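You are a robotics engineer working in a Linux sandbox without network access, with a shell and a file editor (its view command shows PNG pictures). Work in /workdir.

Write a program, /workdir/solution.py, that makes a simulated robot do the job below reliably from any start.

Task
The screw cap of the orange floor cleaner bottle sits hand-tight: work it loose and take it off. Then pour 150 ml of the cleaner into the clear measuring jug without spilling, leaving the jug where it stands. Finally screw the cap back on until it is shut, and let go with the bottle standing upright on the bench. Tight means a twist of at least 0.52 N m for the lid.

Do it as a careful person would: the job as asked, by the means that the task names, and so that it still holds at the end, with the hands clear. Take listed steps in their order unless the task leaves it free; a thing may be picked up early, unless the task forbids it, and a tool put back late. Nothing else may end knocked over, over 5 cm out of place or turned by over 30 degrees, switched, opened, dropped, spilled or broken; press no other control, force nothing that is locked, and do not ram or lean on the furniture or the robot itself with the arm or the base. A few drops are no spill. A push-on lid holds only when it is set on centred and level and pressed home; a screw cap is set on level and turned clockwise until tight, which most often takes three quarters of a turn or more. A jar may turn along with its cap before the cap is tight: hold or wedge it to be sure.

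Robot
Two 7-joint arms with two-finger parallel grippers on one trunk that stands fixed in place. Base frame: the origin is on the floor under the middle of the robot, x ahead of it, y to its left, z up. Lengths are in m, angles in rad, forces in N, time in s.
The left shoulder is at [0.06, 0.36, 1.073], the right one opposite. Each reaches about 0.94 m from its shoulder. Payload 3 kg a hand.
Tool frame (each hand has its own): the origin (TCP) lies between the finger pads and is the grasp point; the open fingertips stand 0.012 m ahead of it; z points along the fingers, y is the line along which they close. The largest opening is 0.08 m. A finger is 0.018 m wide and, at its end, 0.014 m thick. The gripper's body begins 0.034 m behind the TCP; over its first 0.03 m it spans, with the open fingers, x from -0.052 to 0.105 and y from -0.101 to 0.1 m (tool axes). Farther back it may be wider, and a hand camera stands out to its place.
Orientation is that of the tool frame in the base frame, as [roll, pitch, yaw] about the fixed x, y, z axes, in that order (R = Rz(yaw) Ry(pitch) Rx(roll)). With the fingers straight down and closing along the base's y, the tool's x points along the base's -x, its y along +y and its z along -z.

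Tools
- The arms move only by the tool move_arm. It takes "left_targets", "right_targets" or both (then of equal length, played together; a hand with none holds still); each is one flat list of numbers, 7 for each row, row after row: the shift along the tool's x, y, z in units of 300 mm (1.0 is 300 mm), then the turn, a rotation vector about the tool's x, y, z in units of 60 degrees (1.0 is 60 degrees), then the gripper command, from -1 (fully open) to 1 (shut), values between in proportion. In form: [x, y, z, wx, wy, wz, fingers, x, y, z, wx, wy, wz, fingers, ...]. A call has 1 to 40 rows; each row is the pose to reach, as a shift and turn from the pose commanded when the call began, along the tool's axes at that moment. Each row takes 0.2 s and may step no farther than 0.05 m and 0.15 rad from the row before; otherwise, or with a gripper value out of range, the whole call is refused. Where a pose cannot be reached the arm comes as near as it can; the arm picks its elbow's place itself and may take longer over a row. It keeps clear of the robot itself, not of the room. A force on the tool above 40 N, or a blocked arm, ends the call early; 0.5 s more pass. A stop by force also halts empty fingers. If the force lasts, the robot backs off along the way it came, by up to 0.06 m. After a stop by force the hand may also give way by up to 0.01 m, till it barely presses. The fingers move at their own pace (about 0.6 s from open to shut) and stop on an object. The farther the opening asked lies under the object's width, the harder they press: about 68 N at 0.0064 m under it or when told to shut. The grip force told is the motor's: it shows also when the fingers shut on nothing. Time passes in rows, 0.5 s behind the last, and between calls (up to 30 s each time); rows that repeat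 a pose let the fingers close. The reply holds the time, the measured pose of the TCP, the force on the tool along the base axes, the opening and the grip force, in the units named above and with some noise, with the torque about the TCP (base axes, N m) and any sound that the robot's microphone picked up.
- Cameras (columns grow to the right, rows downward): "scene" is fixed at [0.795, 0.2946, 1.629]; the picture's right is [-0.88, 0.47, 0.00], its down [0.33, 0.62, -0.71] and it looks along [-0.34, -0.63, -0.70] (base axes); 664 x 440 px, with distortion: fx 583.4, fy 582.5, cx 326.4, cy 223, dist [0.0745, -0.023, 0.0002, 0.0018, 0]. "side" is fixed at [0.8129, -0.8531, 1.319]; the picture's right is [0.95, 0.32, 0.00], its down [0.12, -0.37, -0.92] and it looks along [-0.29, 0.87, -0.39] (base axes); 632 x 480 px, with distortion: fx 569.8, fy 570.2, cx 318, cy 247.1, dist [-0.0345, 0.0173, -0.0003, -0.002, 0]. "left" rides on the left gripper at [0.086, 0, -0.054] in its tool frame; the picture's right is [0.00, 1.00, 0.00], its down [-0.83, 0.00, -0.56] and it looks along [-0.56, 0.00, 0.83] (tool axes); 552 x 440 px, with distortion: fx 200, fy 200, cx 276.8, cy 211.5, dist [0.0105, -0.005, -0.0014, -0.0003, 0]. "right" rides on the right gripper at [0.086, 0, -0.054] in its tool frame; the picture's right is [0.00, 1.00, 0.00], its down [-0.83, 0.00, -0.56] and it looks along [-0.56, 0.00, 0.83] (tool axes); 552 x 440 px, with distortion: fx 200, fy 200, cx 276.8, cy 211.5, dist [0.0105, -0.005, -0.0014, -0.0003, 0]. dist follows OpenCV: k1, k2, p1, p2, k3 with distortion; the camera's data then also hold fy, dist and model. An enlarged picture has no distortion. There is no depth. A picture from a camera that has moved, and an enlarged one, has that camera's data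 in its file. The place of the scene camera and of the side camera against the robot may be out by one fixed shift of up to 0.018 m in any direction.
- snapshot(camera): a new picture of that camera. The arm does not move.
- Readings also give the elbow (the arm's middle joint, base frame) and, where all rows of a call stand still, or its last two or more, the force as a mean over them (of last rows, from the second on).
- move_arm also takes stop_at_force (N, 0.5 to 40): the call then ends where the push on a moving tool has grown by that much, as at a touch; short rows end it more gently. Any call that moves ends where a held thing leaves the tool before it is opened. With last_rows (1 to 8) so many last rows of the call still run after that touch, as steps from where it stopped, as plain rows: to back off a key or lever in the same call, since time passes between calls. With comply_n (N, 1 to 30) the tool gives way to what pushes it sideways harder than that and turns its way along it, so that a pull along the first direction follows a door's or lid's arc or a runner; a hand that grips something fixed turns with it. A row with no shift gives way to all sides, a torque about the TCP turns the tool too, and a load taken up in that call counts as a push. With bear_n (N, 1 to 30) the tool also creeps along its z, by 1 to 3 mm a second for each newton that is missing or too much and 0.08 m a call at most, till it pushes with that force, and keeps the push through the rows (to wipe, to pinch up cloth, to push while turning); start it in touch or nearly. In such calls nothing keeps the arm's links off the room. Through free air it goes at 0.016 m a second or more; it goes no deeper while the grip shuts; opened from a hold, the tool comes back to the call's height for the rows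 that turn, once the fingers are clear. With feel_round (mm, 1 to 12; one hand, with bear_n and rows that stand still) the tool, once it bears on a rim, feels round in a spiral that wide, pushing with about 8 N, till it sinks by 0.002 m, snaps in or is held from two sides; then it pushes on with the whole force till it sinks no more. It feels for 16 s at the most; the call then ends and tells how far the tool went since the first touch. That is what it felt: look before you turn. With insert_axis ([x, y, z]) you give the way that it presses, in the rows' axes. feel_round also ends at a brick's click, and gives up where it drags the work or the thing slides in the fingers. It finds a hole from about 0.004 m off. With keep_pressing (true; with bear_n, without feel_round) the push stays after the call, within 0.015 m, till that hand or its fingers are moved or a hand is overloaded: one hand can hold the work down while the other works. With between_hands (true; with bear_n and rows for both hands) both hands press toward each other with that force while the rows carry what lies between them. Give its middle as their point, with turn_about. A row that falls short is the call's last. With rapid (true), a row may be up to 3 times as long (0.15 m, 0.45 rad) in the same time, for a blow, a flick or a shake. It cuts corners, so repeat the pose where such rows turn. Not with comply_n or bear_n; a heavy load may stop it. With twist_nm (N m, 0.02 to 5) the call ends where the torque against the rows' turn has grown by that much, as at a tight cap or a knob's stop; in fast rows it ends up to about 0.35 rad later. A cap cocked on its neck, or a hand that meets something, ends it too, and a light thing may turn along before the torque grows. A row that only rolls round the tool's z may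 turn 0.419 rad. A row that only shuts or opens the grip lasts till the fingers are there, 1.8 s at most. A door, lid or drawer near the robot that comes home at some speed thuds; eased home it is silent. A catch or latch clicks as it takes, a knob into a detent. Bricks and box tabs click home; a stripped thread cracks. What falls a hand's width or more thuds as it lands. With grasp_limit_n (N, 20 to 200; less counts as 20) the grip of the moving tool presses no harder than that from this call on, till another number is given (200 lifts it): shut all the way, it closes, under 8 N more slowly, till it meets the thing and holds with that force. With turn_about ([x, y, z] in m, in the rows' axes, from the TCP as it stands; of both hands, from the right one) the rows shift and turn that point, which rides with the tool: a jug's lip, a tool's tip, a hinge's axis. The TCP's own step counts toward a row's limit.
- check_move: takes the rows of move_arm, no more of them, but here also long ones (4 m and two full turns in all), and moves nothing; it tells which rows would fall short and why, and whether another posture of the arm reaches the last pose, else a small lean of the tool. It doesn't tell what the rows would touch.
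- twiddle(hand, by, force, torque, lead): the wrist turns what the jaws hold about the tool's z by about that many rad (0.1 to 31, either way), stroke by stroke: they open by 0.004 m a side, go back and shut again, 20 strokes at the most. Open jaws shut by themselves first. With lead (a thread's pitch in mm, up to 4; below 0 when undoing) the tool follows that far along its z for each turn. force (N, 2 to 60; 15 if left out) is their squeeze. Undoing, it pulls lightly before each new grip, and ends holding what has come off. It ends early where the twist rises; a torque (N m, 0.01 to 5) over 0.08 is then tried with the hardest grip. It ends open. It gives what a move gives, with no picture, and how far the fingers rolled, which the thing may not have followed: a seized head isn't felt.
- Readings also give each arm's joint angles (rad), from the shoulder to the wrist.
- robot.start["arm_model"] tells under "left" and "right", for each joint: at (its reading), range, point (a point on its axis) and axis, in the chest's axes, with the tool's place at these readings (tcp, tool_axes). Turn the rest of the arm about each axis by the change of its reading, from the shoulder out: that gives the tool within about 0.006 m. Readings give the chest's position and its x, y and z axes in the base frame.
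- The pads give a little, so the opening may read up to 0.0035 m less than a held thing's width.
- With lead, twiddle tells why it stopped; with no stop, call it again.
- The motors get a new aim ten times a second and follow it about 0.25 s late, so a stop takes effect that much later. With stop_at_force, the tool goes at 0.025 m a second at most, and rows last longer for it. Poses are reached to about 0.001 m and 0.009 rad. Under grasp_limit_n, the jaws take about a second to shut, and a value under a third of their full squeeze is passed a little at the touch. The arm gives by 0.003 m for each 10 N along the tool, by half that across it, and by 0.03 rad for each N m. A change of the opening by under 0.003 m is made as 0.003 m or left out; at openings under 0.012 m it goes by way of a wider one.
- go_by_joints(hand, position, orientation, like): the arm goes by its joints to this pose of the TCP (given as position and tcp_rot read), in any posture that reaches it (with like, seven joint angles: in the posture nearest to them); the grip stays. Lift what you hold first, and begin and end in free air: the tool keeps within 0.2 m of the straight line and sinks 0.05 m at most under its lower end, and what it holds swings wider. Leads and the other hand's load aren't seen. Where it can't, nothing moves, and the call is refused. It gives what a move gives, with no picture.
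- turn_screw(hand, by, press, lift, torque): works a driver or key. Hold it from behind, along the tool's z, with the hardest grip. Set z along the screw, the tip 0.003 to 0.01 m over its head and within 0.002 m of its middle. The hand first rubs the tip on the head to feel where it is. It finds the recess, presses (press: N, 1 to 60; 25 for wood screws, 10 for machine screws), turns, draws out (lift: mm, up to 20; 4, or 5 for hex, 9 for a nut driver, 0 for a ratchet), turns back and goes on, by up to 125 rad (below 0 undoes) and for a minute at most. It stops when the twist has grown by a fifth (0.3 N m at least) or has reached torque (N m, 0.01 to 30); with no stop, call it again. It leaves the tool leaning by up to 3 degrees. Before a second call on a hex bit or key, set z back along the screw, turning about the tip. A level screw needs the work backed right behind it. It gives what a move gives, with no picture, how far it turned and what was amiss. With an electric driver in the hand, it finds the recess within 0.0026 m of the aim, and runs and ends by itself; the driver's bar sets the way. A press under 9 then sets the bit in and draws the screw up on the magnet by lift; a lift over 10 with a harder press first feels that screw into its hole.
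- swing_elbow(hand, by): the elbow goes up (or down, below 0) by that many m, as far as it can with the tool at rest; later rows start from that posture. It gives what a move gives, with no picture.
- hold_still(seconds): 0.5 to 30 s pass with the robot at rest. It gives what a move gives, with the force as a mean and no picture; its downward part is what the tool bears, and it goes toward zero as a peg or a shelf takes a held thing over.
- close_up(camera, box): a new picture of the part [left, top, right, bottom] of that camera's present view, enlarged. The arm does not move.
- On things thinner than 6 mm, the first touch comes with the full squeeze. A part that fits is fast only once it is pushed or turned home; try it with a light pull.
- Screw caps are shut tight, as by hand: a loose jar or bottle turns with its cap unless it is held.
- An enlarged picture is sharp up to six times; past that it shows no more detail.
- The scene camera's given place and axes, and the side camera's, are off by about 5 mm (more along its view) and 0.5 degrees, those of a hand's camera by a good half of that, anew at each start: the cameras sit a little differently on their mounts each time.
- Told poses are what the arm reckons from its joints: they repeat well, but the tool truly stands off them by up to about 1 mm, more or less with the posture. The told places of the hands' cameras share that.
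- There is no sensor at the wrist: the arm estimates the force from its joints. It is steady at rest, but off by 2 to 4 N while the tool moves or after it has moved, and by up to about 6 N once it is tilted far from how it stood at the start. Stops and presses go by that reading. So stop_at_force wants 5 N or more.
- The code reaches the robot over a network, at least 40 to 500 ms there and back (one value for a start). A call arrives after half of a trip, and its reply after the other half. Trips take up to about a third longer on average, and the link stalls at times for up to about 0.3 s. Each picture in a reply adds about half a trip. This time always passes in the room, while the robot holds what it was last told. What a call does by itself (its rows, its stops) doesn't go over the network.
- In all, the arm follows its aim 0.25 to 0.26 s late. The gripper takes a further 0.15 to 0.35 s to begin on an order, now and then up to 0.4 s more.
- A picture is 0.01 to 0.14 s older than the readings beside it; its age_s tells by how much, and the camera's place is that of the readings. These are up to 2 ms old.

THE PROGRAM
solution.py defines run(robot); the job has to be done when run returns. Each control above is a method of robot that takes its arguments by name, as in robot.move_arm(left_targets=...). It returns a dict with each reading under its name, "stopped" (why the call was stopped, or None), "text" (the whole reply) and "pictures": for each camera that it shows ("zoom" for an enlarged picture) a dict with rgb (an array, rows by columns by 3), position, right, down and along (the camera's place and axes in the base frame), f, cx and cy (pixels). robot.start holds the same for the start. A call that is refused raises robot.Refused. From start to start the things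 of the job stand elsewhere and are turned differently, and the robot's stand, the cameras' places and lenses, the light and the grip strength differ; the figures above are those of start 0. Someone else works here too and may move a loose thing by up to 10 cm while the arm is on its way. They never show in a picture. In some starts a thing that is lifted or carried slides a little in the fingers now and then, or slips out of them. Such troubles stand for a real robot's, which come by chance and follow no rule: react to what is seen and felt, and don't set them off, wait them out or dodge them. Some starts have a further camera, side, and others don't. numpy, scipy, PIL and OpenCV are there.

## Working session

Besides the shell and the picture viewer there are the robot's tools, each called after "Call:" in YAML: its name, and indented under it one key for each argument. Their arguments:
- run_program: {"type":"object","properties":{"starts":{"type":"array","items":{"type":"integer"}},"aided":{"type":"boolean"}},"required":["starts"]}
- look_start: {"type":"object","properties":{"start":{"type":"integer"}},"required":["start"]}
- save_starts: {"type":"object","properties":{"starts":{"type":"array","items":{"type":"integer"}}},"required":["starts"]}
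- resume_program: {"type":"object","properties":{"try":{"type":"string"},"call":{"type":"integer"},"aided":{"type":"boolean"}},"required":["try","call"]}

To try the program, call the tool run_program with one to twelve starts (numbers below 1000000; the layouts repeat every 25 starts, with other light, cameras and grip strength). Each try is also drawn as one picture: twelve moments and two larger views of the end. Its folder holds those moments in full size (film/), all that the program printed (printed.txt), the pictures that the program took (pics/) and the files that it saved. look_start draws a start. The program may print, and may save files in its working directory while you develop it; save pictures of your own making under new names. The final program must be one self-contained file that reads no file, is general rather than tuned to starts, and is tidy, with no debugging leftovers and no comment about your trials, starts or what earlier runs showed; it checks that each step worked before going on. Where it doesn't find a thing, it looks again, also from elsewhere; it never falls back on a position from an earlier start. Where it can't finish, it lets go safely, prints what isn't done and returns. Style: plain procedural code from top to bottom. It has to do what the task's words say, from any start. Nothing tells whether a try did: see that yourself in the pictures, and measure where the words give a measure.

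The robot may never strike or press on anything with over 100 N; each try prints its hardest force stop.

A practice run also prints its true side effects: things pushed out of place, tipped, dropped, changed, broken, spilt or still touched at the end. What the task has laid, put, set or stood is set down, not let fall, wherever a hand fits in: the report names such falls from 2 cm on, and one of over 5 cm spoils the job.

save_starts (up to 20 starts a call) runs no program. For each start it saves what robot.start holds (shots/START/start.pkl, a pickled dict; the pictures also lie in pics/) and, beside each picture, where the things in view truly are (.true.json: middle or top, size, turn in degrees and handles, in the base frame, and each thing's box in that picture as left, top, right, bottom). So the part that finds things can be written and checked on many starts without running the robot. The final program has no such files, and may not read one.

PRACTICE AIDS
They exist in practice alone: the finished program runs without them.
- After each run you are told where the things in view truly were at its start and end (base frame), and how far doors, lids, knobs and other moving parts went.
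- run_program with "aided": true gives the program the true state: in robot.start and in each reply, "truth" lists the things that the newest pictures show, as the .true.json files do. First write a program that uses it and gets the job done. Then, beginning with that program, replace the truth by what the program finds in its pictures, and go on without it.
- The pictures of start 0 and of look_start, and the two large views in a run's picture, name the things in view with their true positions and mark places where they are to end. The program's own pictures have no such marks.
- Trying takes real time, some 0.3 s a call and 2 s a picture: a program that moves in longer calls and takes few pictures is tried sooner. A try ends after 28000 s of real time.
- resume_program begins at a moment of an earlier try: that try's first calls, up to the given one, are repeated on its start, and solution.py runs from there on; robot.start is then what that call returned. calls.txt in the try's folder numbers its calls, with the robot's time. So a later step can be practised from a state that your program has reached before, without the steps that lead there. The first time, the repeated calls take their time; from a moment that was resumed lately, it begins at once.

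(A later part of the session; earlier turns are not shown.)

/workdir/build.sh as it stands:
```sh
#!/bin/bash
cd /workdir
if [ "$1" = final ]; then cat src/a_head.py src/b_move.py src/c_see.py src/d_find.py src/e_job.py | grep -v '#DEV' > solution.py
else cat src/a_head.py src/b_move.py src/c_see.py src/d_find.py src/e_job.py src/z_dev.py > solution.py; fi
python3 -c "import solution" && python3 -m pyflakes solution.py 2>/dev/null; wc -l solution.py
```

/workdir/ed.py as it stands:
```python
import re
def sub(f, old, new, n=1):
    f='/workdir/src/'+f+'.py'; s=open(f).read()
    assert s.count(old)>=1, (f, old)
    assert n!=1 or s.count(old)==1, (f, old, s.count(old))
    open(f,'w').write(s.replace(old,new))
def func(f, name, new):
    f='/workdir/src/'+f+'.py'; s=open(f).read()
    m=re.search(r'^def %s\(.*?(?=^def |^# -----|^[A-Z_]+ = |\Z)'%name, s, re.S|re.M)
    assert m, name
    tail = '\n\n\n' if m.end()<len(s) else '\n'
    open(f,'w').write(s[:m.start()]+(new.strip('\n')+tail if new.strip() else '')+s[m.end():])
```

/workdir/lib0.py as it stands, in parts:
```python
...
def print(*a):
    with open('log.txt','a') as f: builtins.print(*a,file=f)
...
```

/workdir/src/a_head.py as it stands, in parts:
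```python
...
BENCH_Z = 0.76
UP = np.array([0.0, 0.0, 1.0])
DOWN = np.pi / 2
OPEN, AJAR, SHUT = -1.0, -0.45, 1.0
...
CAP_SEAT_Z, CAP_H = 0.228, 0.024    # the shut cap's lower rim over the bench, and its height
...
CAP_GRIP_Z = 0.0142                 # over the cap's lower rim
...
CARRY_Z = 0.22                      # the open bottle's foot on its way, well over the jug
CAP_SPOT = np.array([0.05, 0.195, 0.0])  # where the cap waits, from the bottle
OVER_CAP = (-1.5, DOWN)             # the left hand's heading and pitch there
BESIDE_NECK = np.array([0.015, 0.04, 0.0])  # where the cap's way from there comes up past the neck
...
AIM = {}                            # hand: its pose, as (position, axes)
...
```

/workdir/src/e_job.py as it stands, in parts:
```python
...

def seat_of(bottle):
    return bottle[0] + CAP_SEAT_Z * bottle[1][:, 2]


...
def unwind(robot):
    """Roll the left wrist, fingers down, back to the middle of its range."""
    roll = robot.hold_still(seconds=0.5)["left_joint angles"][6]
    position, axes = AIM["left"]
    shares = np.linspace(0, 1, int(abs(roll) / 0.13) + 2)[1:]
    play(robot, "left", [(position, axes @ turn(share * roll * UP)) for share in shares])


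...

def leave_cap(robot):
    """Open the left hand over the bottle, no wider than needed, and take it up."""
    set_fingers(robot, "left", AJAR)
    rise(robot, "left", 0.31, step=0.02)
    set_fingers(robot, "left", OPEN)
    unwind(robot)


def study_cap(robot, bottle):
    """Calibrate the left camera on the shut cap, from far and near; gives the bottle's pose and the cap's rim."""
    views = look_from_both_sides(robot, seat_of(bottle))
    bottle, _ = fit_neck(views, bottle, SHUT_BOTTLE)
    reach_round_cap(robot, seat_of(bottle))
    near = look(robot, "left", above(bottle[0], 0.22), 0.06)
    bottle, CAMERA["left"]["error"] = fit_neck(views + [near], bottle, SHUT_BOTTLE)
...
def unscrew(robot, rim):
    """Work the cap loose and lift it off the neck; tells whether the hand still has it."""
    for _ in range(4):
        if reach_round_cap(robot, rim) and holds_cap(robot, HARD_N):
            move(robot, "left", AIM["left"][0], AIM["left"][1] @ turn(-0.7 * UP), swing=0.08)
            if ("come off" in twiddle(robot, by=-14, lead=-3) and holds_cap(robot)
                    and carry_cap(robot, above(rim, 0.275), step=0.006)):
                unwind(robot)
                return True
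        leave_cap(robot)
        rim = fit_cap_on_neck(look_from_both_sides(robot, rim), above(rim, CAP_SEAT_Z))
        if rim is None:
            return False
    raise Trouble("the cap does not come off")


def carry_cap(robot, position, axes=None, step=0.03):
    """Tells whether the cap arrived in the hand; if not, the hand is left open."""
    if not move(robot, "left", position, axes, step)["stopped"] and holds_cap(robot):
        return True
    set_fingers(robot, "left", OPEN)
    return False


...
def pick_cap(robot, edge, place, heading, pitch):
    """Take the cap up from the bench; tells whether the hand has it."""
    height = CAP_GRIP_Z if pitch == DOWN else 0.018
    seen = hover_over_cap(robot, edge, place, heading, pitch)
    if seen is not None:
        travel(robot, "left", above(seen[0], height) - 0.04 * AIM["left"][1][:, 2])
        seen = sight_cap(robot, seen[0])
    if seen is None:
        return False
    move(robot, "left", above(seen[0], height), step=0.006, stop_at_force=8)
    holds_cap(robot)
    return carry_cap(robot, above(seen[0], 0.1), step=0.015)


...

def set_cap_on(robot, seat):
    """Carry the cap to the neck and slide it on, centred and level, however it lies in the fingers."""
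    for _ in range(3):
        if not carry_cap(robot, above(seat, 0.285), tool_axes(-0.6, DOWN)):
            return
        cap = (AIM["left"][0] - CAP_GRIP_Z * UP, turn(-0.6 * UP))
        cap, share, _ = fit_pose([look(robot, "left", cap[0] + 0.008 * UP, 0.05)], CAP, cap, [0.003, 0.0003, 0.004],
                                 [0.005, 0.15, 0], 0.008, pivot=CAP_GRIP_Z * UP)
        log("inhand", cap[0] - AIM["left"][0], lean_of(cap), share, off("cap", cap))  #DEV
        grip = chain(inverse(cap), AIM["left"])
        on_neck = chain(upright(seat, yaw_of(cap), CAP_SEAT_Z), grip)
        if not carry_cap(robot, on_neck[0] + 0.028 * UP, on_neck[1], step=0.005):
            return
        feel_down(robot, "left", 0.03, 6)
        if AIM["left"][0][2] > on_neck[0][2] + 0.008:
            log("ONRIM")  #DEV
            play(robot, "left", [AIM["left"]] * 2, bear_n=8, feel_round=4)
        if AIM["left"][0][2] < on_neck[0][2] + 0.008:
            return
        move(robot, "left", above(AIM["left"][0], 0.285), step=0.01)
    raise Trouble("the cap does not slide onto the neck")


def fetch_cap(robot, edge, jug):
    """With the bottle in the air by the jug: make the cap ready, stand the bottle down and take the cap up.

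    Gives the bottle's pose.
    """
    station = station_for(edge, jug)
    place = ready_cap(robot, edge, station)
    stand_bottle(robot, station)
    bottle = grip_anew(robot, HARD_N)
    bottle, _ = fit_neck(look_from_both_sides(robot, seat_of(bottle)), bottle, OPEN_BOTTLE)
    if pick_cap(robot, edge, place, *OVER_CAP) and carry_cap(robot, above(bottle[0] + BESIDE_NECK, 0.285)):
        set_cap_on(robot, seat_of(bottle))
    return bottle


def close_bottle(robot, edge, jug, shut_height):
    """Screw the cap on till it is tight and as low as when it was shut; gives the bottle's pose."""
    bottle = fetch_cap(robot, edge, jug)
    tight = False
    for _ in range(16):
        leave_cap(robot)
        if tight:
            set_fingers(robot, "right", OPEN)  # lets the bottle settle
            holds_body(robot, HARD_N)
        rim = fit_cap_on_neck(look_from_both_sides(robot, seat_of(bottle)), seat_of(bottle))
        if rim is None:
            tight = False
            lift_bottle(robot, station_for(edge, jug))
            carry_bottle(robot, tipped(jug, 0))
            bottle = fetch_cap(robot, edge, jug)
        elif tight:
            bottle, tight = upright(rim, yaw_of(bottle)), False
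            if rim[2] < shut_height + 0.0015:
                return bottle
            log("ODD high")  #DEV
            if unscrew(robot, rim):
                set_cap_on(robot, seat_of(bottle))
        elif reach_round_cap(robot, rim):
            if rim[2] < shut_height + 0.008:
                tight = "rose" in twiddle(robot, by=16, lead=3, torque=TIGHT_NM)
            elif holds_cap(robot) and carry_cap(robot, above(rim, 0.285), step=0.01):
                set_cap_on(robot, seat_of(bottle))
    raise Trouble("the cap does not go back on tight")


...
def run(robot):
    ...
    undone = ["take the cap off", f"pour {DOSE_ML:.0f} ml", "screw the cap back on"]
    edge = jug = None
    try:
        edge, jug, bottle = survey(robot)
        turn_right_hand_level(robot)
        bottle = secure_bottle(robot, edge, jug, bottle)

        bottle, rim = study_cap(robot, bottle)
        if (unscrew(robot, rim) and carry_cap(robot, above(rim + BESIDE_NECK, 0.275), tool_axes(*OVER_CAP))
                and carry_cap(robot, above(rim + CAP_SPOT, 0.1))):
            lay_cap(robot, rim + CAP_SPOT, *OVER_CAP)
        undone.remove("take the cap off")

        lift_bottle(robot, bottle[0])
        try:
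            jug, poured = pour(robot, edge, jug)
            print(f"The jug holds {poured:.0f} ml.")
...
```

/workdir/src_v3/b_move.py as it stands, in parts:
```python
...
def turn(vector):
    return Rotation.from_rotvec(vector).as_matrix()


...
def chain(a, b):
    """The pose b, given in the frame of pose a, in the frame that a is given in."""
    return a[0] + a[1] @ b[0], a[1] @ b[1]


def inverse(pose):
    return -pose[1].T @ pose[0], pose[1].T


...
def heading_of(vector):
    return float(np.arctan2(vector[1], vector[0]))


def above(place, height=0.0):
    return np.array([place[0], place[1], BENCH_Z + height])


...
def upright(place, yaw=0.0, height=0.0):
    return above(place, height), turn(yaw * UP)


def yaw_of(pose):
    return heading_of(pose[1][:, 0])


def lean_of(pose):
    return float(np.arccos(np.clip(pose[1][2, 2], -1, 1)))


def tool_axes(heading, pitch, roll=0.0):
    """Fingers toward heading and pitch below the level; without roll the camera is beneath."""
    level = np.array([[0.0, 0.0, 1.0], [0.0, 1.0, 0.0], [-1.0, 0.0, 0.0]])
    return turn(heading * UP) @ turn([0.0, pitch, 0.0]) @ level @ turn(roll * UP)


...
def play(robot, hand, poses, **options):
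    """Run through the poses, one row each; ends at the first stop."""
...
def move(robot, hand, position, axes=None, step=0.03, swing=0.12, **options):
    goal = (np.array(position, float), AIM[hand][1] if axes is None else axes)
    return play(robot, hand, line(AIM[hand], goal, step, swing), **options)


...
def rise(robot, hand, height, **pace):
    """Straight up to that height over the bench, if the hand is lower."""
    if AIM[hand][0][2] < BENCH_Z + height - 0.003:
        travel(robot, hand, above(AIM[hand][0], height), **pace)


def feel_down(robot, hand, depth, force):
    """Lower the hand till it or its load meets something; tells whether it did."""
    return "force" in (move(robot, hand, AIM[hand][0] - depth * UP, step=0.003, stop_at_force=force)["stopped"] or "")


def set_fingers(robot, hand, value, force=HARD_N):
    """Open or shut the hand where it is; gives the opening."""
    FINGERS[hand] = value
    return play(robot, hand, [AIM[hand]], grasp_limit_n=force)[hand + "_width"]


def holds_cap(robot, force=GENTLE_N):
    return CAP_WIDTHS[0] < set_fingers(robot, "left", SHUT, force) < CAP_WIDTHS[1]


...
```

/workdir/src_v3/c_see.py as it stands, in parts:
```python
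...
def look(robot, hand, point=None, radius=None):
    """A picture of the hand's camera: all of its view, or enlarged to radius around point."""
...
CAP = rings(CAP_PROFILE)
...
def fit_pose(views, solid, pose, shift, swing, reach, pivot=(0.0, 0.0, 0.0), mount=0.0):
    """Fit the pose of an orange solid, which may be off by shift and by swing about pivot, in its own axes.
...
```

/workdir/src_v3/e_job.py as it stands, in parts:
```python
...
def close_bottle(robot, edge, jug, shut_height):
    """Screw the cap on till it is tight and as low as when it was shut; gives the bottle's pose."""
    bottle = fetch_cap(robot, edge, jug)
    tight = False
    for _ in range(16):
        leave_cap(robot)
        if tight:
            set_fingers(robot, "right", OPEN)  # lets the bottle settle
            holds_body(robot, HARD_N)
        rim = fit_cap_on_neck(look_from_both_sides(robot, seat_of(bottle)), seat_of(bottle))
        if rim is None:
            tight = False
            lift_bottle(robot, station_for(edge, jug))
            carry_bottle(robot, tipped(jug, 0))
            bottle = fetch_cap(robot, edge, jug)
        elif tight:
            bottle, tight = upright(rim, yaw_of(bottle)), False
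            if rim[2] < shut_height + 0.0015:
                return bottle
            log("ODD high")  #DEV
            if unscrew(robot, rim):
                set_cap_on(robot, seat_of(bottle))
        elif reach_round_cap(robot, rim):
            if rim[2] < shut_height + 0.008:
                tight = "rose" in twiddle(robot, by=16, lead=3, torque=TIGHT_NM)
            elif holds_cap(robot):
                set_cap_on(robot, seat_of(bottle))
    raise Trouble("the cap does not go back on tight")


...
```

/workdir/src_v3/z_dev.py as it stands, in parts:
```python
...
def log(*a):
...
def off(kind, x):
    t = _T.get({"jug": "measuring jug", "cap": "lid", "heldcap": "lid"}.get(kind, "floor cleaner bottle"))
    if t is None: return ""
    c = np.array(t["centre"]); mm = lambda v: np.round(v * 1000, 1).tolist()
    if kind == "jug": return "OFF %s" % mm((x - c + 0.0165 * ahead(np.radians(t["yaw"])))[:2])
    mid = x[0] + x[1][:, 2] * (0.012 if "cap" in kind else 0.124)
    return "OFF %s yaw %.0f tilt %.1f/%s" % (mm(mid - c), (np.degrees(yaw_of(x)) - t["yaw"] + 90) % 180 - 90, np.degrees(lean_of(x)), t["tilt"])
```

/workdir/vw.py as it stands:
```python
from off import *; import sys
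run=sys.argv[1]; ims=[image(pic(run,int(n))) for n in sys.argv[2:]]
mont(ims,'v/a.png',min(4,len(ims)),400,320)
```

```bash
cd /workdir; cat > /tmp/e.py <<'EOF'
from ed import *
sub('e_job', '''elif holds_cap(robot) and carry_cap(robot, above(rim, 0.285), step=0.01):''', 'elif holds_cap(robot):')
sub('a_head', '''CAP_SPOT =''', '''OVER_NECK_Z = 0.285                 # the left hand with the cap clear of the neck
CAP_SPOT =''')
sub('e_job', 'carry_cap(robot, above(rim, 0.275), step=0.006)', 'carry_cap(robot, above(rim, OVER_NECK_Z), step=0.006)')
sub('e_job', 'above(rim + BESIDE_NECK, 0.275)', 'above(rim + BESIDE_NECK, OVER_NECK_Z)')
sub('e_job', 'above(bottle[0] + BESIDE_NECK, 0.285)', 'above(bottle[0] + BESIDE_NECK, OVER_NECK_Z)')
func('e_job', 'set_cap_on', '''
def set_cap_on(robot, seat):
    """Bring the cap over the neck and slide it on, centred and level, however it lies in the fingers."""
    for _ in range(3):
        if not carry_cap(robot, above(seat, OVER_NECK_Z), tool_axes(-0.6, DOWN), step=0.01):
            return
        cap = sight_held_cap(robot)
        on_neck = chain(upright(seat, yaw_of(cap), CAP_SEAT_Z), chain(inverse(cap), AIM["left"]))
        if not carry_cap(robot, on_neck[0] + 0.028 * UP, on_neck[1], step=0.005):
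            return
        feel_down(robot, "left", 0.03, 6)
        if AIM["left"][0][2] > on_neck[0][2] + 0.008:
            log("ONRIM")  #DEV
            play(robot, "left", [AIM["left"]] * 2, bear_n=8, feel_round=4)
        if AIM["left"][0][2] < on_neck[0][2] + 0.008:
            return
''')
sub('e_job', '''def seat_of(bottle):''', '''def sight_held_cap(robot):
    """The cap's pose between the downward fingers, toward whose tips it may have slid."""
    position, axes = AIM["left"]
    view = look(robot, "left", position - 0.01 * UP, 0.05)
    level = turn((heading_of(axes[:, 1]) - np.pi / 2) * UP)
    fits = [fit_pose([view], CAP, (position - depth * UP, level), [0.003, 0.0003, 0.004], [0.005, 0.15, 0], 0.008,
                     pivot=depth * UP) for depth in (CAP_GRIP_Z, CAP_GRIP_Z + 0.013)]
    cap, share, _ = max(fits, key=lambda fit: fit[1] + 0.1 * (fit is fits[0]))
    log("inhand", cap[0] - AIM["left"][0], lean_of(cap), share, off("cap", cap))  #DEV
    return cap if share > 0.4 else (position - CAP_GRIP_Z * UP, level)


def seat_of(bottle):''')
sub('e_job', '''    move(robot, "left", above(seen[0], height), step=0.006, stop_at_force=8)
    holds_cap(robot)
    return carry_cap(robot, above(seen[0], 0.1), step=0.015)
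''', '''    for attempt in range(3):
        if attempt:  # it has slid toward the fingertips
            log("ODD deeper")  #DEV
            feel_down(robot, "left", 0.09, 5)
            set_fingers(robot, "left", OPEN)
        move(robot, "left", above(seen[0], height), step=0.006, stop_at_force=8)
        holds_cap(robot)
        if not carry_cap(robot, above(seen[0], 0.1), step=0.015):
            return False
        if pitch != DOWN or sight_held_cap(robot)[0][2] > AIM["left"][0][2] - CAP_GRIP_Z - 0.006:
            break
    return True
''')
func('e_job', 'leave_cap', '''
def leave_cap(robot):
    """Open the left hand, no wider than needed, and take it up. A dip first frees a cap that clings to a finger."""
    position = AIM["left"][0]
    set_fingers(robot, "left", AJAR)
    for dip in (0.01, 0.012, 0.014) if position[2] > BENCH_Z + 0.2 else ():
        move(robot, "left", position - dip * UP, step=0.004, stop_at_force=20)
        if not move(robot, "left", position + 0.025 * UP, step=0.004, stop_at_force=12)["stopped"]:
            break
        log("ODD dip")  #DEV
    rise(robot, "left", 0.31, step=0.01)
    set_fingers(robot, "left", OPEN)
    unwind(robot)
''')
EOF
python /tmp/e.py; ./build.sh; grep -n "0.285" src/e_job.py
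```

```text
1269 solution.py
```

Call:
run_program:
  starts: [4,34,50,55,56,57,61,63,70,74]
  aided: true

```text
start 4: the program ran to its end; ended at 470 s after 318 calls; force stops 0; side effects: none; picture: runs/042_start4/film.png
truly, at the start (base frame, m): floor cleaner bottle middle [0.823, 0.145, 0.884], turned 25.0 degrees; measuring jug middle [0.798, -0.183, 0.832], turned -66.0 degrees; lid middle [0.823, 0.145, 0.999], turned 25.0 degrees
truly, at the end (base frame, m): floor cleaner bottle middle [0.691, 0.13, 0.884], turned 0.0 degrees; measuring jug middle [0.798, -0.183, 0.832], turned -66.0 degrees; lid middle [0.691, 0.13, 1.0], turned -85.0 degrees; returned shampoo flip lid middle [0.915, 0.385, 0.945], turned to -0.0 degrees (shut 0.0, open 150.0); hand scanner middle [0.99, 0.14, 0.844], turned 90.0 degrees; returned shampoo bottle middle [0.915, 0.385, 0.85], turned -90.0 degrees
truly, parts that move: returned shampoo flip lid turns from 0 (shut) to 150 (open) degrees: -0 at the start, -0 to -0 on the way, -0 at the end; print key slides from 0 (shut) to 2 (open) mm: -0 at the start, -0 to -0 on the way, -0 at the end; pink shampoo flip lid turns from 0 (shut) to 150 (open) degrees: -0 at the start, -0 to -0 on the way, -0 at the end; pink shampoo flip lid turns from 0 (shut) to 150 (open) degrees: -0 at the start, -0 to -0 on the way, -0 at the end; pink shampoo flip lid turns from 0 (shut) to 150 (open) degrees: 0 at the start, 0 to 0 on the way, 0 at the end; printer power key slides from 0 (shut) to 2 (open) mm: -0 at the start, -0 to -0 on the way, -0 at the end; printer lid turns from 0 (shut) to 105 (open) degrees: -0 at the start, -0 to -0 on the way, -0 at the end; scanner trigger slides from 0 (shut) to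 5 (open) mm: -0 at the start, -0 to -0 on the way, -0 at the end
The jug holds 150 ml.
Done.

start 34: the program ran to its end; ended at 533 s after 313 calls; force stops 0; side effects: none; picture: runs/042_start34/film.png
truly, at the start (base frame, m): floor cleaner bottle middle [0.863, -0.004, 0.884], turned -169.0 degrees; measuring jug middle [0.777, -0.367, 0.832], turned -85.0 degrees
truly, at the end (base frame, m): floor cleaner bottle middle [0.696, 0.101, 0.884], turned 179.0 degrees; measuring jug middle [0.777, -0.367, 0.832], turned -85.0 degrees; lid middle [0.696, 0.101, 1.0], turned 97.0 degrees; returned shampoo flip lid middle [0.915, 0.335, 0.945], turned to -0.0 degrees (shut 0.0, open 150.0); hand scanner middle [0.99, 0.09, 0.844], turned 90.0 degrees; returned shampoo bottle middle [0.915, 0.335, 0.85], turned -90.0 degrees
truly, parts that move: returned shampoo flip lid turns from 0 (shut) to 150 (open) degrees: -0 at the start, -0 to -0 on the way, -0 at the end; pink shampoo flip lid turns from 0 (shut) to 150 (open) degrees: -0 at the start, -0 to -0 on the way, -0 at the end; pink shampoo flip lid turns from 0 (shut) to 150 (open) degrees: -0 at the start, -0 to -0 on the way, -0 at the end; check scale tare button slides from 0 (shut) to 2 (open) mm: -0 at the start, -0 to -0 on the way, -0 at the end; pink shampoo flip lid turns from 0 (shut) to 150 (open) degrees: 0 at the start, 0 to 0 on the way, 0 at the end; pink shampoo flip lid turns from 0 (shut) to 150 (open) degrees: -0 at the start, -0 to -0 on the way, -0 at the end; blue shampoo flip lid turns from 0 (shut) to 150 (open) degrees: 0 at the start, 0 to 0 on the way, -0 at the end; print key slides from 0 (shut) to 2 (open) mm: -0 at the start, -0 to -0 on the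 way, -0 at the end
The jug holds 150 ml.
Done.

start 50: the program ran to its end; ended at 549 s after 337 calls; force stops 0; side effects: none; picture: runs/042_start50/film.png
truly, at the start (base frame, m): floor cleaner bottle middle [0.676, -0.081, 0.884], turned 177.0 degrees; measuring jug middle [0.711, -0.26, 0.832], turned 107.0 degrees; lid middle [0.676, -0.081, 0.999], turned 177.0 degrees
truly, at the end (base frame, m): floor cleaner bottle middle [0.685, 0.1, 0.884], turned 180.0 degrees; measuring jug middle [0.711, -0.26, 0.832], turned 107.0 degrees; lid middle [0.685, 0.1, 1.0], turned 95.0 degrees; returned shampoo flip lid middle [0.915, 0.335, 0.945], turned to -0.0 degrees (shut 0.0, open 150.0); hand scanner middle [0.99, 0.09, 0.844], turned 90.0 degrees; returned shampoo bottle middle [0.915, 0.335, 0.85], turned -90.0 degrees; scanner trigger middle [0.992, 0.09, 0.866], slid to -0.0 (shut 0.0, open 0.005)
truly, parts that move: returned shampoo flip lid turns from 0 (shut) to 150 (open) degrees: -0 at the start, -0 to -0 on the way, -0 at the end; scanner trigger slides from 0 (shut) to 5 (open) mm: -0 at the start, -0 to -0 on the way, -0 at the end; print key slides from 0 (shut) to 2 (open) mm: -0 at the start, -0 to -0 on the way, -0 at the end; printer lid turns from 0 (shut) to 105 (open) degrees: -0 at the start, -0 to -0 on the way, -0 at the end; blue shampoo flip lid turns from 0 (shut) to 150 (open) degrees: -0 at the start, -0 to -0 on the way, -0 at the end
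The jug holds 148 ml.
Done.

start 55: the program ran to its end; ended at 481 s after 319 calls; force stops 0; side effects: none; picture: runs/042_start55/film.png
truly, at the start (base frame, m): floor cleaner bottle middle [0.724, -0.037, 0.884], turned 110.0 degrees; measuring jug middle [0.835, -0.227, 0.832], turned -5.0 degrees; lid middle [0.724, -0.037, 0.999], turned 110.0 degrees
truly, at the end (base frame, m): floor cleaner bottle middle [0.731, 0.1, 0.884], turned -180.0 degrees; measuring jug middle [0.835, -0.227, 0.832], turned -5.0 degrees; lid middle [0.731, 0.1, 1.0], turned 88.0 degrees; returned shampoo flip lid middle [0.965, 0.385, 0.945], turned to -0.0 degrees (shut 0.0, open 150.0); hand scanner middle [1.04, 0.14, 0.844], turned 90.0 degrees; scanner trigger middle [1.042, 0.14, 0.866], slid to -0.0 (shut 0.0, open 0.005)
truly, parts that move: scanner trigger slides from 0 (shut) to 5 (open) mm: -0 at the start, -0 to -0 on the way, -0 at the end; returned shampoo flip lid turns from 0 (shut) to 150 (open) degrees: -0 at the start, -0 to -0 on the way, -0 at the end; print key slides from 0 (shut) to 2 (open) mm: -0 at the start, -0 to -0 on the way, -0 at the end; printer power key slides from 0 (shut) to 2 (open) mm: -0 at the start, -0 to -0 on the way, -0 at the end; printer lid turns from 0 (shut) to 105 (open) degrees: -0 at the start, -0 to -0 on the way, -0 at the end; blue shampoo flip lid turns from 0 (shut) to 150 (open) degrees: -0 at the start, -0 to -0 on the way, -0 at the end; pink shampoo flip lid turns from 0 (shut) to 150 (open) degrees: -0 at the start, -0 to -0 on the way, -0 at the end; pink shampoo flip lid turns from 0 (shut) to 150 (open) degrees: -0 at the start, -0 to -0 on the way, -0 at the end
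The jug holds 148 ml.
Done.

start 56: the program ran to its end; ended at 549 s after 290 calls; force stops 0; side effects: none; picture: runs/042_start56/film.png
truly, at the start (base frame, m): floor cleaner bottle middle [0.668, 0.162, 0.884], turned -67.0 degrees; measuring jug middle [0.776, -0.172, 0.832], turned -107.0 degrees; lid middle [0.668, 0.162, 0.999], turned -67.0 degrees
truly, at the end (base frame, m): floor cleaner bottle middle [0.684, 0.141, 0.884], turned -1.0 degrees; measuring jug middle [0.776, -0.172, 0.832], turned -107.0 degrees; lid middle [0.684, 0.141, 0.999], turned -93.0 degrees; returned shampoo flip lid middle [0.915, 0.385, 0.945], turned to -0.0 degrees (shut 0.0, open 150.0); hand scanner middle [0.99, 0.14, 0.844], turned 90.0 degrees; scanner trigger middle [0.992, 0.14, 0.866], slid to -0.0 (shut 0.0, open 0.005); returned shampoo bottle middle [0.915, 0.385, 0.85], turned -90.0 degrees
truly, parts that move: returned shampoo flip lid turns from 0 (shut) to 150 (open) degrees: -0 at the start, -0 to -0 on the way, -0 at the end; scanner trigger slides from 0 (shut) to 5 (open) mm: -0 at the start, -0 to -0 on the way, -0 at the end; print key slides from 0 (shut) to 2 (open) mm: -0 at the start, -0 to -0 on the way, -0 at the end; printer power key slides from 0 (shut) to 2 (open) mm: -0 at the start, -0 to -0 on the way, -0 at the end; printer lid turns from 0 (shut) to 105 (open) degrees: -0 at the start, -0 to -0 on the way, -0 at the end; blue shampoo flip lid turns from 0 (shut) to 150 (open) degrees: -0 at the start, -0 to -0 on the way, -0 at the end; pink shampoo flip lid turns from 0 (shut) to 150 (open) degrees: -0 at the start, -0 to -0 on the way, -0 at the end; check scale tare button slides from 0 (shut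) to 2 (open) mm: -0 at the start, -0 to -0 on the way, -0 at the end
The jug holds 148 ml.
Done.

start 57: the program ran to its end; ended at 486 s after 305 calls; force stops 0; side effects: none; picture: runs/042_start57/film.png
truly, at the start (base frame, m): floor cleaner bottle middle [0.806, 0.156, 0.884], turned -170.0 degrees; measuring jug middle [0.743, -0.092, 0.832], turned -143.0 degrees; lid middle [0.806, 0.156, 0.999], turned -170.0 degrees; returned shampoo flip lid middle [0.915, 0.385, 0.945], turned to -0.0 degrees (shut 0.0, open 150.0)
truly, at the end (base frame, m): floor cleaner bottle middle [0.69, 0.215, 0.884], turned -180.0 degrees; measuring jug middle [0.743, -0.092, 0.832], turned -143.0 degrees; lid middle [0.69, 0.215, 1.0], turned -135.0 degrees; returned shampoo flip lid middle [0.915, 0.385, 0.945], turned to -0.0 degrees (shut 0.0, open 150.0); returned shampoo bottle middle [0.915, 0.385, 0.85], turned -90.0 degrees; hand scanner middle [0.99, 0.14, 0.844], turned 90.0 degrees
truly, parts that move: returned shampoo flip lid turns from 0 (shut) to 150 (open) degrees: -0 at the start, -0 to -0 on the way, -0 at the end; print key slides from 0 (shut) to 2 (open) mm: -0 at the start, -0 to -0 on the way, -0 at the end; pink shampoo flip lid turns from 0 (shut) to 150 (open) degrees: -0 at the start, -0 to -0 on the way, -0 at the end; printer power key slides from 0 (shut) to 2 (open) mm: -0 at the start, -0 to -0 on the way, -0 at the end; printer lid turns from 0 (shut) to 105 (open) degrees: -0 at the start, -0 to -0 on the way, -0 at the end; scanner trigger slides from 0 (shut) to 5 (open) mm: -0 at the start, -0 to -0 on the way, -0 at the end; blue shampoo flip lid turns from 0 (shut) to 150 (open) degrees: -0 at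 the start, -0 to -0 on the way, -0 at the end
The jug holds 148 ml.
Done.

start 61: the program ran to its end; ended at 556 s after 319 calls; force stops 0; side effects: none; picture: runs/042_start61/film.png
truly, at the start (base frame, m): floor cleaner bottle middle [0.641, 0.308, 0.884], turned -115.0 degrees; measuring jug middle [0.764, -0.008, 0.832], turned -60.0 degrees; lid middle [0.641, 0.308, 0.999], turned -115.0 degrees
truly, at the end (base frame, m): floor cleaner bottle middle [0.64, 0.232, 0.884], turned 179.0 degrees; measuring jug middle [0.764, -0.008, 0.832], turned -60.0 degrees; lid middle [0.64, 0.232, 1.0], turned 98.0 degrees; returned shampoo flip lid middle [0.865, 0.385, 0.945], turned to -0.0 degrees (shut 0.0, open 150.0); returned shampoo bottle middle [0.865, 0.385, 0.85], turned -90.0 degrees; hand scanner middle [0.94, 0.14, 0.844], turned 90.0 degrees; scanner trigger middle [0.942, 0.14, 0.866], slid to -0.0 (shut 0.0, open 0.005)
truly, parts that move: returned shampoo flip lid turns from 0 (shut) to 150 (open) degrees: -0 at the start, -0 to -0 on the way, -0 at the end; blue shampoo flip lid turns from 0 (shut) to 150 (open) degrees: -0 at the start, -0 to -0 on the way, -0 at the end; scanner trigger slides from 0 (shut) to 5 (open) mm: -0 at the start, -0 to -0 on the way, -0 at the end; print key slides from 0 (shut) to 2 (open) mm: -0 at the start, -0 to -0 on the way, -0 at the end; printer power key slides from 0 (shut) to 2 (open) mm: -0 at the start, -0 to -0 on the way, -0 at the end; printer lid turns from 0 (shut) to 105 (open) degrees: -0 at the start, -0 to -0 on the way, -0 at the end
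The jug holds 152 ml.
Done.

start 63: the program ran to its end; ended at 459 s after 305 calls; force stops 0; side effects: none; picture: runs/042_start63/film.png
truly, at the start (base frame, m): floor cleaner bottle middle [0.773, 0.098, 0.884], turned -167.0 degrees; measuring jug middle [0.701, -0.175, 0.832], turned 28.0 degrees; lid middle [0.773, 0.098, 0.999], turned -167.0 degrees; returned shampoo flip lid middle [0.865, 0.385, 0.945], turned to -0.0 degrees (shut 0.0, open 150.0); blue shampoo flip lid middle [0.96, -0.373, 0.95], turned to -0.0 degrees (shut 0.0, open 150.0); returned shampoo bottle middle [0.865, 0.385, 0.85], turned -90.0 degrees
truly, at the end (base frame, m): floor cleaner bottle middle [0.645, 0.119, 0.884], turned 178.0 degrees; measuring jug middle [0.701, -0.175, 0.832], turned 28.0 degrees; lid middle [0.645, 0.119, 1.0], turned -123.0 degrees; returned shampoo flip lid middle [0.865, 0.385, 0.945], turned to -0.0 degrees (shut 0.0, open 150.0); hand scanner middle [0.94, 0.14, 0.844], turned 90.0 degrees; scanner trigger middle [0.942, 0.14, 0.866], slid to -0.0 (shut 0.0, open 0.005)
truly, parts that move: returned shampoo flip lid turns from 0 (shut) to 150 (open) degrees: -0 at the start, -0 to -0 on the way, -0 at the end; blue shampoo flip lid turns from 0 (shut) to 150 (open) degrees: -0 at the start, -0 to -0 on the way, -0 at the end; scanner trigger slides from 0 (shut) to 5 (open) mm: -0 at the start, -0 to -0 on the way, -0 at the end; check scale tare button slides from 0 (shut) to 2 (open) mm: -0 at the start, -0 to -0 on the way, -0 at the end; pink shampoo flip lid turns from 0 (shut) to 150 (open) degrees: -0 at the start, -0 to -0 on the way, -0 at the end; printer lid turns from 0 (shut) to 105 (open)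 degrees: -0 at the start, -0 to -0 on the way, -0 at the end; print key slides from 0 (shut) to 2 (open) mm: -0 at the start, -0 to -0 on the way, -0 at the end
The jug holds 149 ml.
Done.

start 70: the program ran to its end; ended at 550 s after 301 calls; force stops 0; side effects: none; picture: runs/042_start70/film.png
truly, at the start (base frame, m): floor cleaner bottle middle [0.785, 0.308, 0.884], turned 47.0 degrees; measuring jug middle [0.761, -0.024, 0.832], turned -158.0 degrees; lid middle [0.785, 0.308, 0.999], turned 47.0 degrees
truly, at the end (base frame, m): floor cleaner bottle middle [0.69, 0.23, 0.884], turned 1.0 degrees; measuring jug middle [0.761, -0.024, 0.832], turned -158.0 degrees; lid middle [0.69, 0.23, 1.0], turned -86.0 degrees; returned shampoo flip lid middle [0.915, 0.435, 0.945], turned to -0.0 degrees (shut 0.0, open 150.0); returned shampoo bottle middle [0.915, 0.435, 0.85], turned -90.0 degrees; hand scanner middle [0.99, 0.19, 0.844], turned 90.0 degrees; scanner trigger middle [0.992, 0.19, 0.866], slid to -0.0 (shut 0.0, open 0.005)
truly, parts that move: returned shampoo flip lid turns from 0 (shut) to 150 (open) degrees: -0 at the start, -0 to -0 on the way, -0 at the end; scanner trigger slides from 0 (shut) to 5 (open) mm: -0 at the start, -0 to -0 on the way, -0 at the end; print key slides from 0 (shut) to 2 (open) mm: -0 at the start, -0 to -0 on the way, -0 at the end; printer power key slides from 0 (shut) to 2 (open) mm: -0 at the start, -0 to -0 on the way, -0 at the end; printer lid turns from 0 (shut) to 105 (open) degrees: -0 at the start, -0 to -0 on the way, -0 at the end; blue shampoo flip lid turns from 0 (shut) to 150 (open) degrees: -0 at the start, -0 to -0 on the way, -0 at the end; pink shampoo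 flip lid turns from 0 (shut) to 150 (open) degrees: -0 at the start, -0 to -0 on the way, -0 at the end
The jug holds 151 ml.
Done.

start 74: the program ran to its end; ended at 530 s after 312 calls; force stops 0; side effects: none; picture: runs/042_start74/film.png
truly, at the start (base frame, m): floor cleaner bottle middle [0.665, 0.121, 0.884], turned 176.0 degrees; measuring jug middle [0.805, -0.289, 0.832], turned -130.0 degrees; lid middle [0.665, 0.121, 0.999], turned 176.0 degrees; returned shampoo flip lid middle [0.915, 0.385, 0.945], turned to -0.0 degrees (shut 0.0, open 150.0)
truly, at the end (base frame, m): floor cleaner bottle middle [0.691, 0.102, 0.884], turned -178.0 degrees; measuring jug middle [0.805, -0.289, 0.832], turned -130.0 degrees; lid middle [0.691, 0.102, 0.999], turned 81.0 degrees; returned shampoo flip lid middle [0.915, 0.385, 0.945], turned to -0.0 degrees (shut 0.0, open 150.0); hand scanner middle [0.99, 0.14, 0.844], turned 90.0 degrees; scanner trigger middle [0.992, 0.14, 0.866], slid to -0.0 (shut 0.0, open 0.005)
truly, parts that move: returned shampoo flip lid turns from 0 (shut) to 150 (open) degrees: -0 at the start, -0 to -0 on the way, -0 at the end; scanner trigger slides from 0 (shut) to 5 (open) mm: -0 at the start, -0 to -0 on the way, -0 at the end; printer lid turns from 0 (shut) to 105 (open) degrees: -0 at the start, -0 to -0 on the way, -0 at the end; blue shampoo flip lid turns from 0 (shut) to 150 (open) degrees: -0 at the start, -0 to -0 on the way, -0 at the end; pink shampoo flip lid turns from 0 (shut) to 150 (open) degrees: -0 at the start, -0 to -0 on the way, -0 at the end; check scale tare button slides from 0 (shut) to 2 (open) mm: -0 at the start, -0 to -0 on the way, -0 at the end; print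 key slides from 0 (shut) to 2 (open) mm: -0 at the start, -0 to -0 on the way, -0 at the end
The jug holds 149 ml.
Done.
```

```bash
cd /workdir; python sm.py runs/042_* | sed 's/neck\[[^]]*\] //g'; for s in 57 63; do echo == $s; grep -A60 " inhand " runs/042_start$s/log.txt | sed 's/q=\[[^]]*\]//' | cut -c1-200 | grep "^#\|stopped\|rolled"; done
```

```text
042_start34 edge 0.61 z0.1/0.63 roll-4.2 onset 91.0 150ml inhand[0.2,0.1,0.7] inhand[-0.4,0.5,-0.2] z2.8/0.65 roll4.5 z-0.1/0.63
042_start4 edge 0.604 z0.1/0.64 roll-4.5 19 ODD regrip 0.03 onset 89.5 150ml inhand[0.1,1.1,0.9] inhand[0.1,-0.1,-0.4] z3.1/0.66 roll4.5 z0.3/0.64
042_start50 edge 0.6 z0.6/0.64 roll-4.4 19 ODD regrip 0.03 24 ODD regrip 0.03 onset 89.5 148ml inhand[0.6,1.2,0.7] inhand[0.4,0.2,-0.5] z3.2/0.68 roll4.5 z0.3/0.64
042_start55 edge 0.646 z0.3/0.62 roll-4.5 21 ODD wipe onset 89.5 148ml inhand[0.1,0.8,-0.2] inhand[0.7,0.8,-0.4] z3.1/0.69 roll4.7 z0.4/0.62
042_start56 edge 0.598 z0.1/0.62 roll-4.5 onset 88.0 148ml inhand[0.4,1.5,1.1] inhand[0.2,0.7,-0.3] z3.0/0.63 roll4.4 z0.0/0.61
042_start57 edge 0.606 z0.1/0.63 roll-7.7 onset 89.5 148ml inhand[-0.4,0.4,0.3] inhand[-0.6,0.4,0.5] z2.8/0.67 roll4.5 z0.0/0.62
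042_start61 edge 0.554 z0.6/0.63 roll-4.5 19 ODD regrip 0.03 onset 89.5 152ml inhand[-0.3,-0.1,0.1] inhand[-0.1,-0.7,0.2] z3.2/0.69 roll4.4 z0.3/0.64
042_start63 edge 0.554 z0.6/0.63 roll-7.5 onset 89.5 149ml inhand[-0.5,1.0,0.4] inhand[-0.6,0.4,0.7] z3.5/0.67 roll4.6 z0.5/0.65
042_start70 edge 0.604 z0.3/0.63 roll-4.5 onset 89.5 151ml inhand[0.8,2.4,1.5] inhand[0.5,0.5,0.1] z2.9/0.67 roll4.5 z0.2/0.63
042_start74 edge 0.6 z0.1/0.63 roll-4.4 24:jug0.43[-1.6,-3.6] 26:jug0.50[0.4,-13.6] 29:jug0.46[0.4,-13.6] 32:jug0.48[0.4,-13.6] 35:jug0.50[0.4,-15.6] 38:jug0.50[-0.6,-12.6] 41:jug0.49[0.4,-13.6] 53:jug0.47[0.4,-12.6] 59:jug0.49[0.4,-11.6] onset 89.5 149ml inhand[-0.1,1.0,0.8] inhand[-0.2,0.1,1.1] z3.0/0.65 roll4.4 z0.1/0.62
== 57
# 98 inhand [-0.0001, 0.0009, -0.0139] 0.0048 0.7318 OFF [-0.4, 0.4, 0.3] yaw 11 tilt 0.3/0
# 99 inhand [0.0003, 0.0002, -0.0138] 0.0167 0.7545 OFF [-0.6, 0.4, 0.5] yaw 11 tilt 1.0/0
L t=396 p=[0.6904, 0.2151, 1.0046] F=[0.8, 0.2, 0.9] Tz=-0.04 w=0.0393  stopped in row 15 (left hand): the force on the tool changed by as much as was asked; the commanded pose now l
# 101 onneck [0.6907, 0.2153, 0.9908] 0.6728 OFF [-0.3, 0.3, -0.2] yaw 45 tilt 0.0/0
L t=454 p=[0.6908, 0.2148, 1.0033] F=[-0.2, 0.4, 0.4] Tz=0.08 w=0.0601  the twist at the wrist rose to the torque asked for EXTRA {'fingers rolled': 4.538, 'strokes': 4}
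# 103 onneck [0.6901, 0.215, 0.988] 0.6191 OFF [0.1, -0.0, -0.0] yaw -45 tilt 0.0/0
# 104 bottle [0.6902, 0.2154, 0.76] 0.0045 0.9763 OFF [0.2, 0.4, 0.0] yaw 0 tilt 0.0/0
== 63
# 97 inhand [-0.0001, 0.0004, -0.0126] 0.0022 0.6937 OFF [-0.5, 1.0, 0.4] yaw -4 tilt 0.1/0
# 98 inhand [-0.0001, 0.0004, -0.0126] 0.0059 0.7374 OFF [-0.6, 0.4, 0.7] yaw -4 tilt 0.3/0
L t=372 p=[0.6391, 0.1186, 1.0042] F=[0.4, 0.4, -0.5] Tz=0.01 w=0.0387  stopped in row 16 (left hand): the force on the tool changed by as much as was asked; the commanded pose now l
# 100 onneck [0.6395, 0.1182, 0.9915] 0.6697 OFF [-0.5, 0.2, 0.5] yaw 31 tilt 0.0/0
L t=429 p=[0.6411, 0.1202, 1.0035] F=[2.8, 3.4, 0.6] Tz=-0.13 w=0.0585  the twist at the wrist rose to the torque asked for EXTRA {'fingers rolled': 4.608, 'strokes': 4}
# 102 onneck [0.6458, 0.1183, 0.9885] 0.6485 OFF [-0.2, 0.3, 0.5] yaw -57 tilt 0.0/0
# 103 bottle [0.6451, 0.1198, 0.76] -0.027 0.9703 OFF [0.1, 0.8, 0.0] yaw 0 tilt 0.0/0
```

```bash
cd /workdir; cat > /tmp/j1.py <<'EOF'
import glob,re,numpy as np
for r in sorted(glob.glob('runs/03[129]_*')+glob.glob('runs/04[02]_*')):
    L=[l.split() for l in open(r+'/log.txt') if l.startswith('#')]
    s=[(int(w[1]),float(w[6])) for w in L if w[2]=='jug']
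    g=[float(w[6]) for w in L if w[2]=='jug?']
    print(r[5:],'guess',g,'first %.2f high %.2f low min %.2f med %.2f'%(s[0][1],s[1][1],min(x[1] for x in s[2:]),np.median([x[1] for x in s[2:]])) if len(s)>3 else '')
EOF
python /tmp/j1.py; python vw.py 042_start74 3 24 26 29
```

```text
031_start1 guess [0.4433] first 0.67 high 0.65 low min 0.63 med 0.64
031_start10 guess [0.6423] first 0.74 high 0.61 low min 0.53 med 0.57
031_start12 guess [0.5083] first 0.53 high 0.69 low min 0.63 med 0.65
031_start13 guess [0.4202] first 0.58 high 0.69 low min 0.62 med 0.64
031_start17 guess [0.7124] first 0.74 high 0.69 low min 0.56 med 0.64
031_start21 guess [0.6201] first 0.62 high 0.71 low min 0.62 med 0.66
031_start5 guess [0.6518] first 0.79 high 0.70 low min 0.73 med 0.75
031_start8 guess [0.5017] first 0.65 high 0.68 low min 0.68 med 0.70
032_start14 guess [0.5745] first 0.66 high 0.54 low min 0.51 med 0.54
032_start15 guess [0.5515] 
032_start16 guess [0.5919] first 0.76 high 0.72 low min 0.60 med 0.63
032_start19 guess [0.6096] first 0.73 high 0.70 low min 0.75 med 0.77
032_start20 guess [0.7347] first 0.79 high 0.67 low min 0.55 med 0.61
032_start22 guess [0.5662] first 0.73 high 0.72 low min 0.57 med 0.59
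032_start23 guess [0.568] first 0.67 high 0.67 low min 0.56 med 0.61
032_start24 guess [0.5622] first 0.71 high 0.66 low min 0.61 med 0.62
039_start15 guess [0.556] first 0.61 high 0.78 low min 0.67 med 0.71
039_start16 guess [0.5958] first 0.77 high 0.72 low min 0.62 med 0.66
039_start17 guess [0.7115] first 0.75 high 0.70 low min 0.58 med 0.63
039_start19 guess [0.559] first 0.73 high 0.70 low min 0.74 med 0.76
039_start2 guess [0.612] first 0.70 high 0.52 low min 0.46 med 0.51
039_start23 guess [0.5641] first 0.67 high 0.69 low min 0.54 med 0.61
039_start3 guess [0.6613] first 0.78 high 0.59 low min 0.45 med 0.52
039_start4 guess [0.5983] first 0.73 high 0.65 low min 0.51 med 0.56
040_start31 guess [0.6024] first 0.66 high 0.69 low min 0.69 med 0.70
040_start32 guess [0.6862] first 0.73 high 0.70 low min 0.68 med 0.75
040_start34 guess [0.6373] first 0.74 high 0.72 low min 0.60 med 0.65
040_start36 guess [0.655] first 0.73 high 0.74 low min 0.73 med 0.77
040_start37 guess [0.6635] first 0.70 high 0.61 low min 0.49 med 0.52
040_start4 guess [0.5985] first 0.73 high 0.59 low min 0.54 med 0.58
040_start43 guess [0.6956] first 0.67 high 0.72 low min 0.67 med 0.72
040_start50 guess [0.5914] first 0.75 high 0.61 low min 0.57 med 0.60
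040_start55 guess [0.6407] first 0.75 high 0.54 low min 0.59 med 0.65
040_start68 guess [0.7346] first 0.79 high 0.66 low min 0.63 med 0.68
042_start34 guess [0.6376] first 0.74 high 0.71 low min 0.59 med 0.66
042_start4 guess [0.5997] first 0.73 high 0.62 low min 0.54 med 0.58
042_start50 guess [0.6105] first 0.77 high 0.64 low min 0.58 med 0.60
042_start55 guess [0.6405] first 0.75 high 0.54 low min 0.60 med 0.61
042_start56 guess [0.5615] first 0.66 high 0.58 low min 0.62 med 0.66
042_start57 guess [0.6143] first 0.63 high 0.58 low min 0.57 med 0.64
042_start61 guess [0.6638] first 0.76 high 0.64 low min 0.61 med 0.68
042_start63 guess [0.5883] first 0.79 high 0.69 low min 0.61 med 0.63
042_start70 guess [0.6992] first 0.80 high 0.63 low min 0.55 med 0.58
042_start74 guess [0.579] first 0.70 high 0.58 low min 0.43 med 0.50
```

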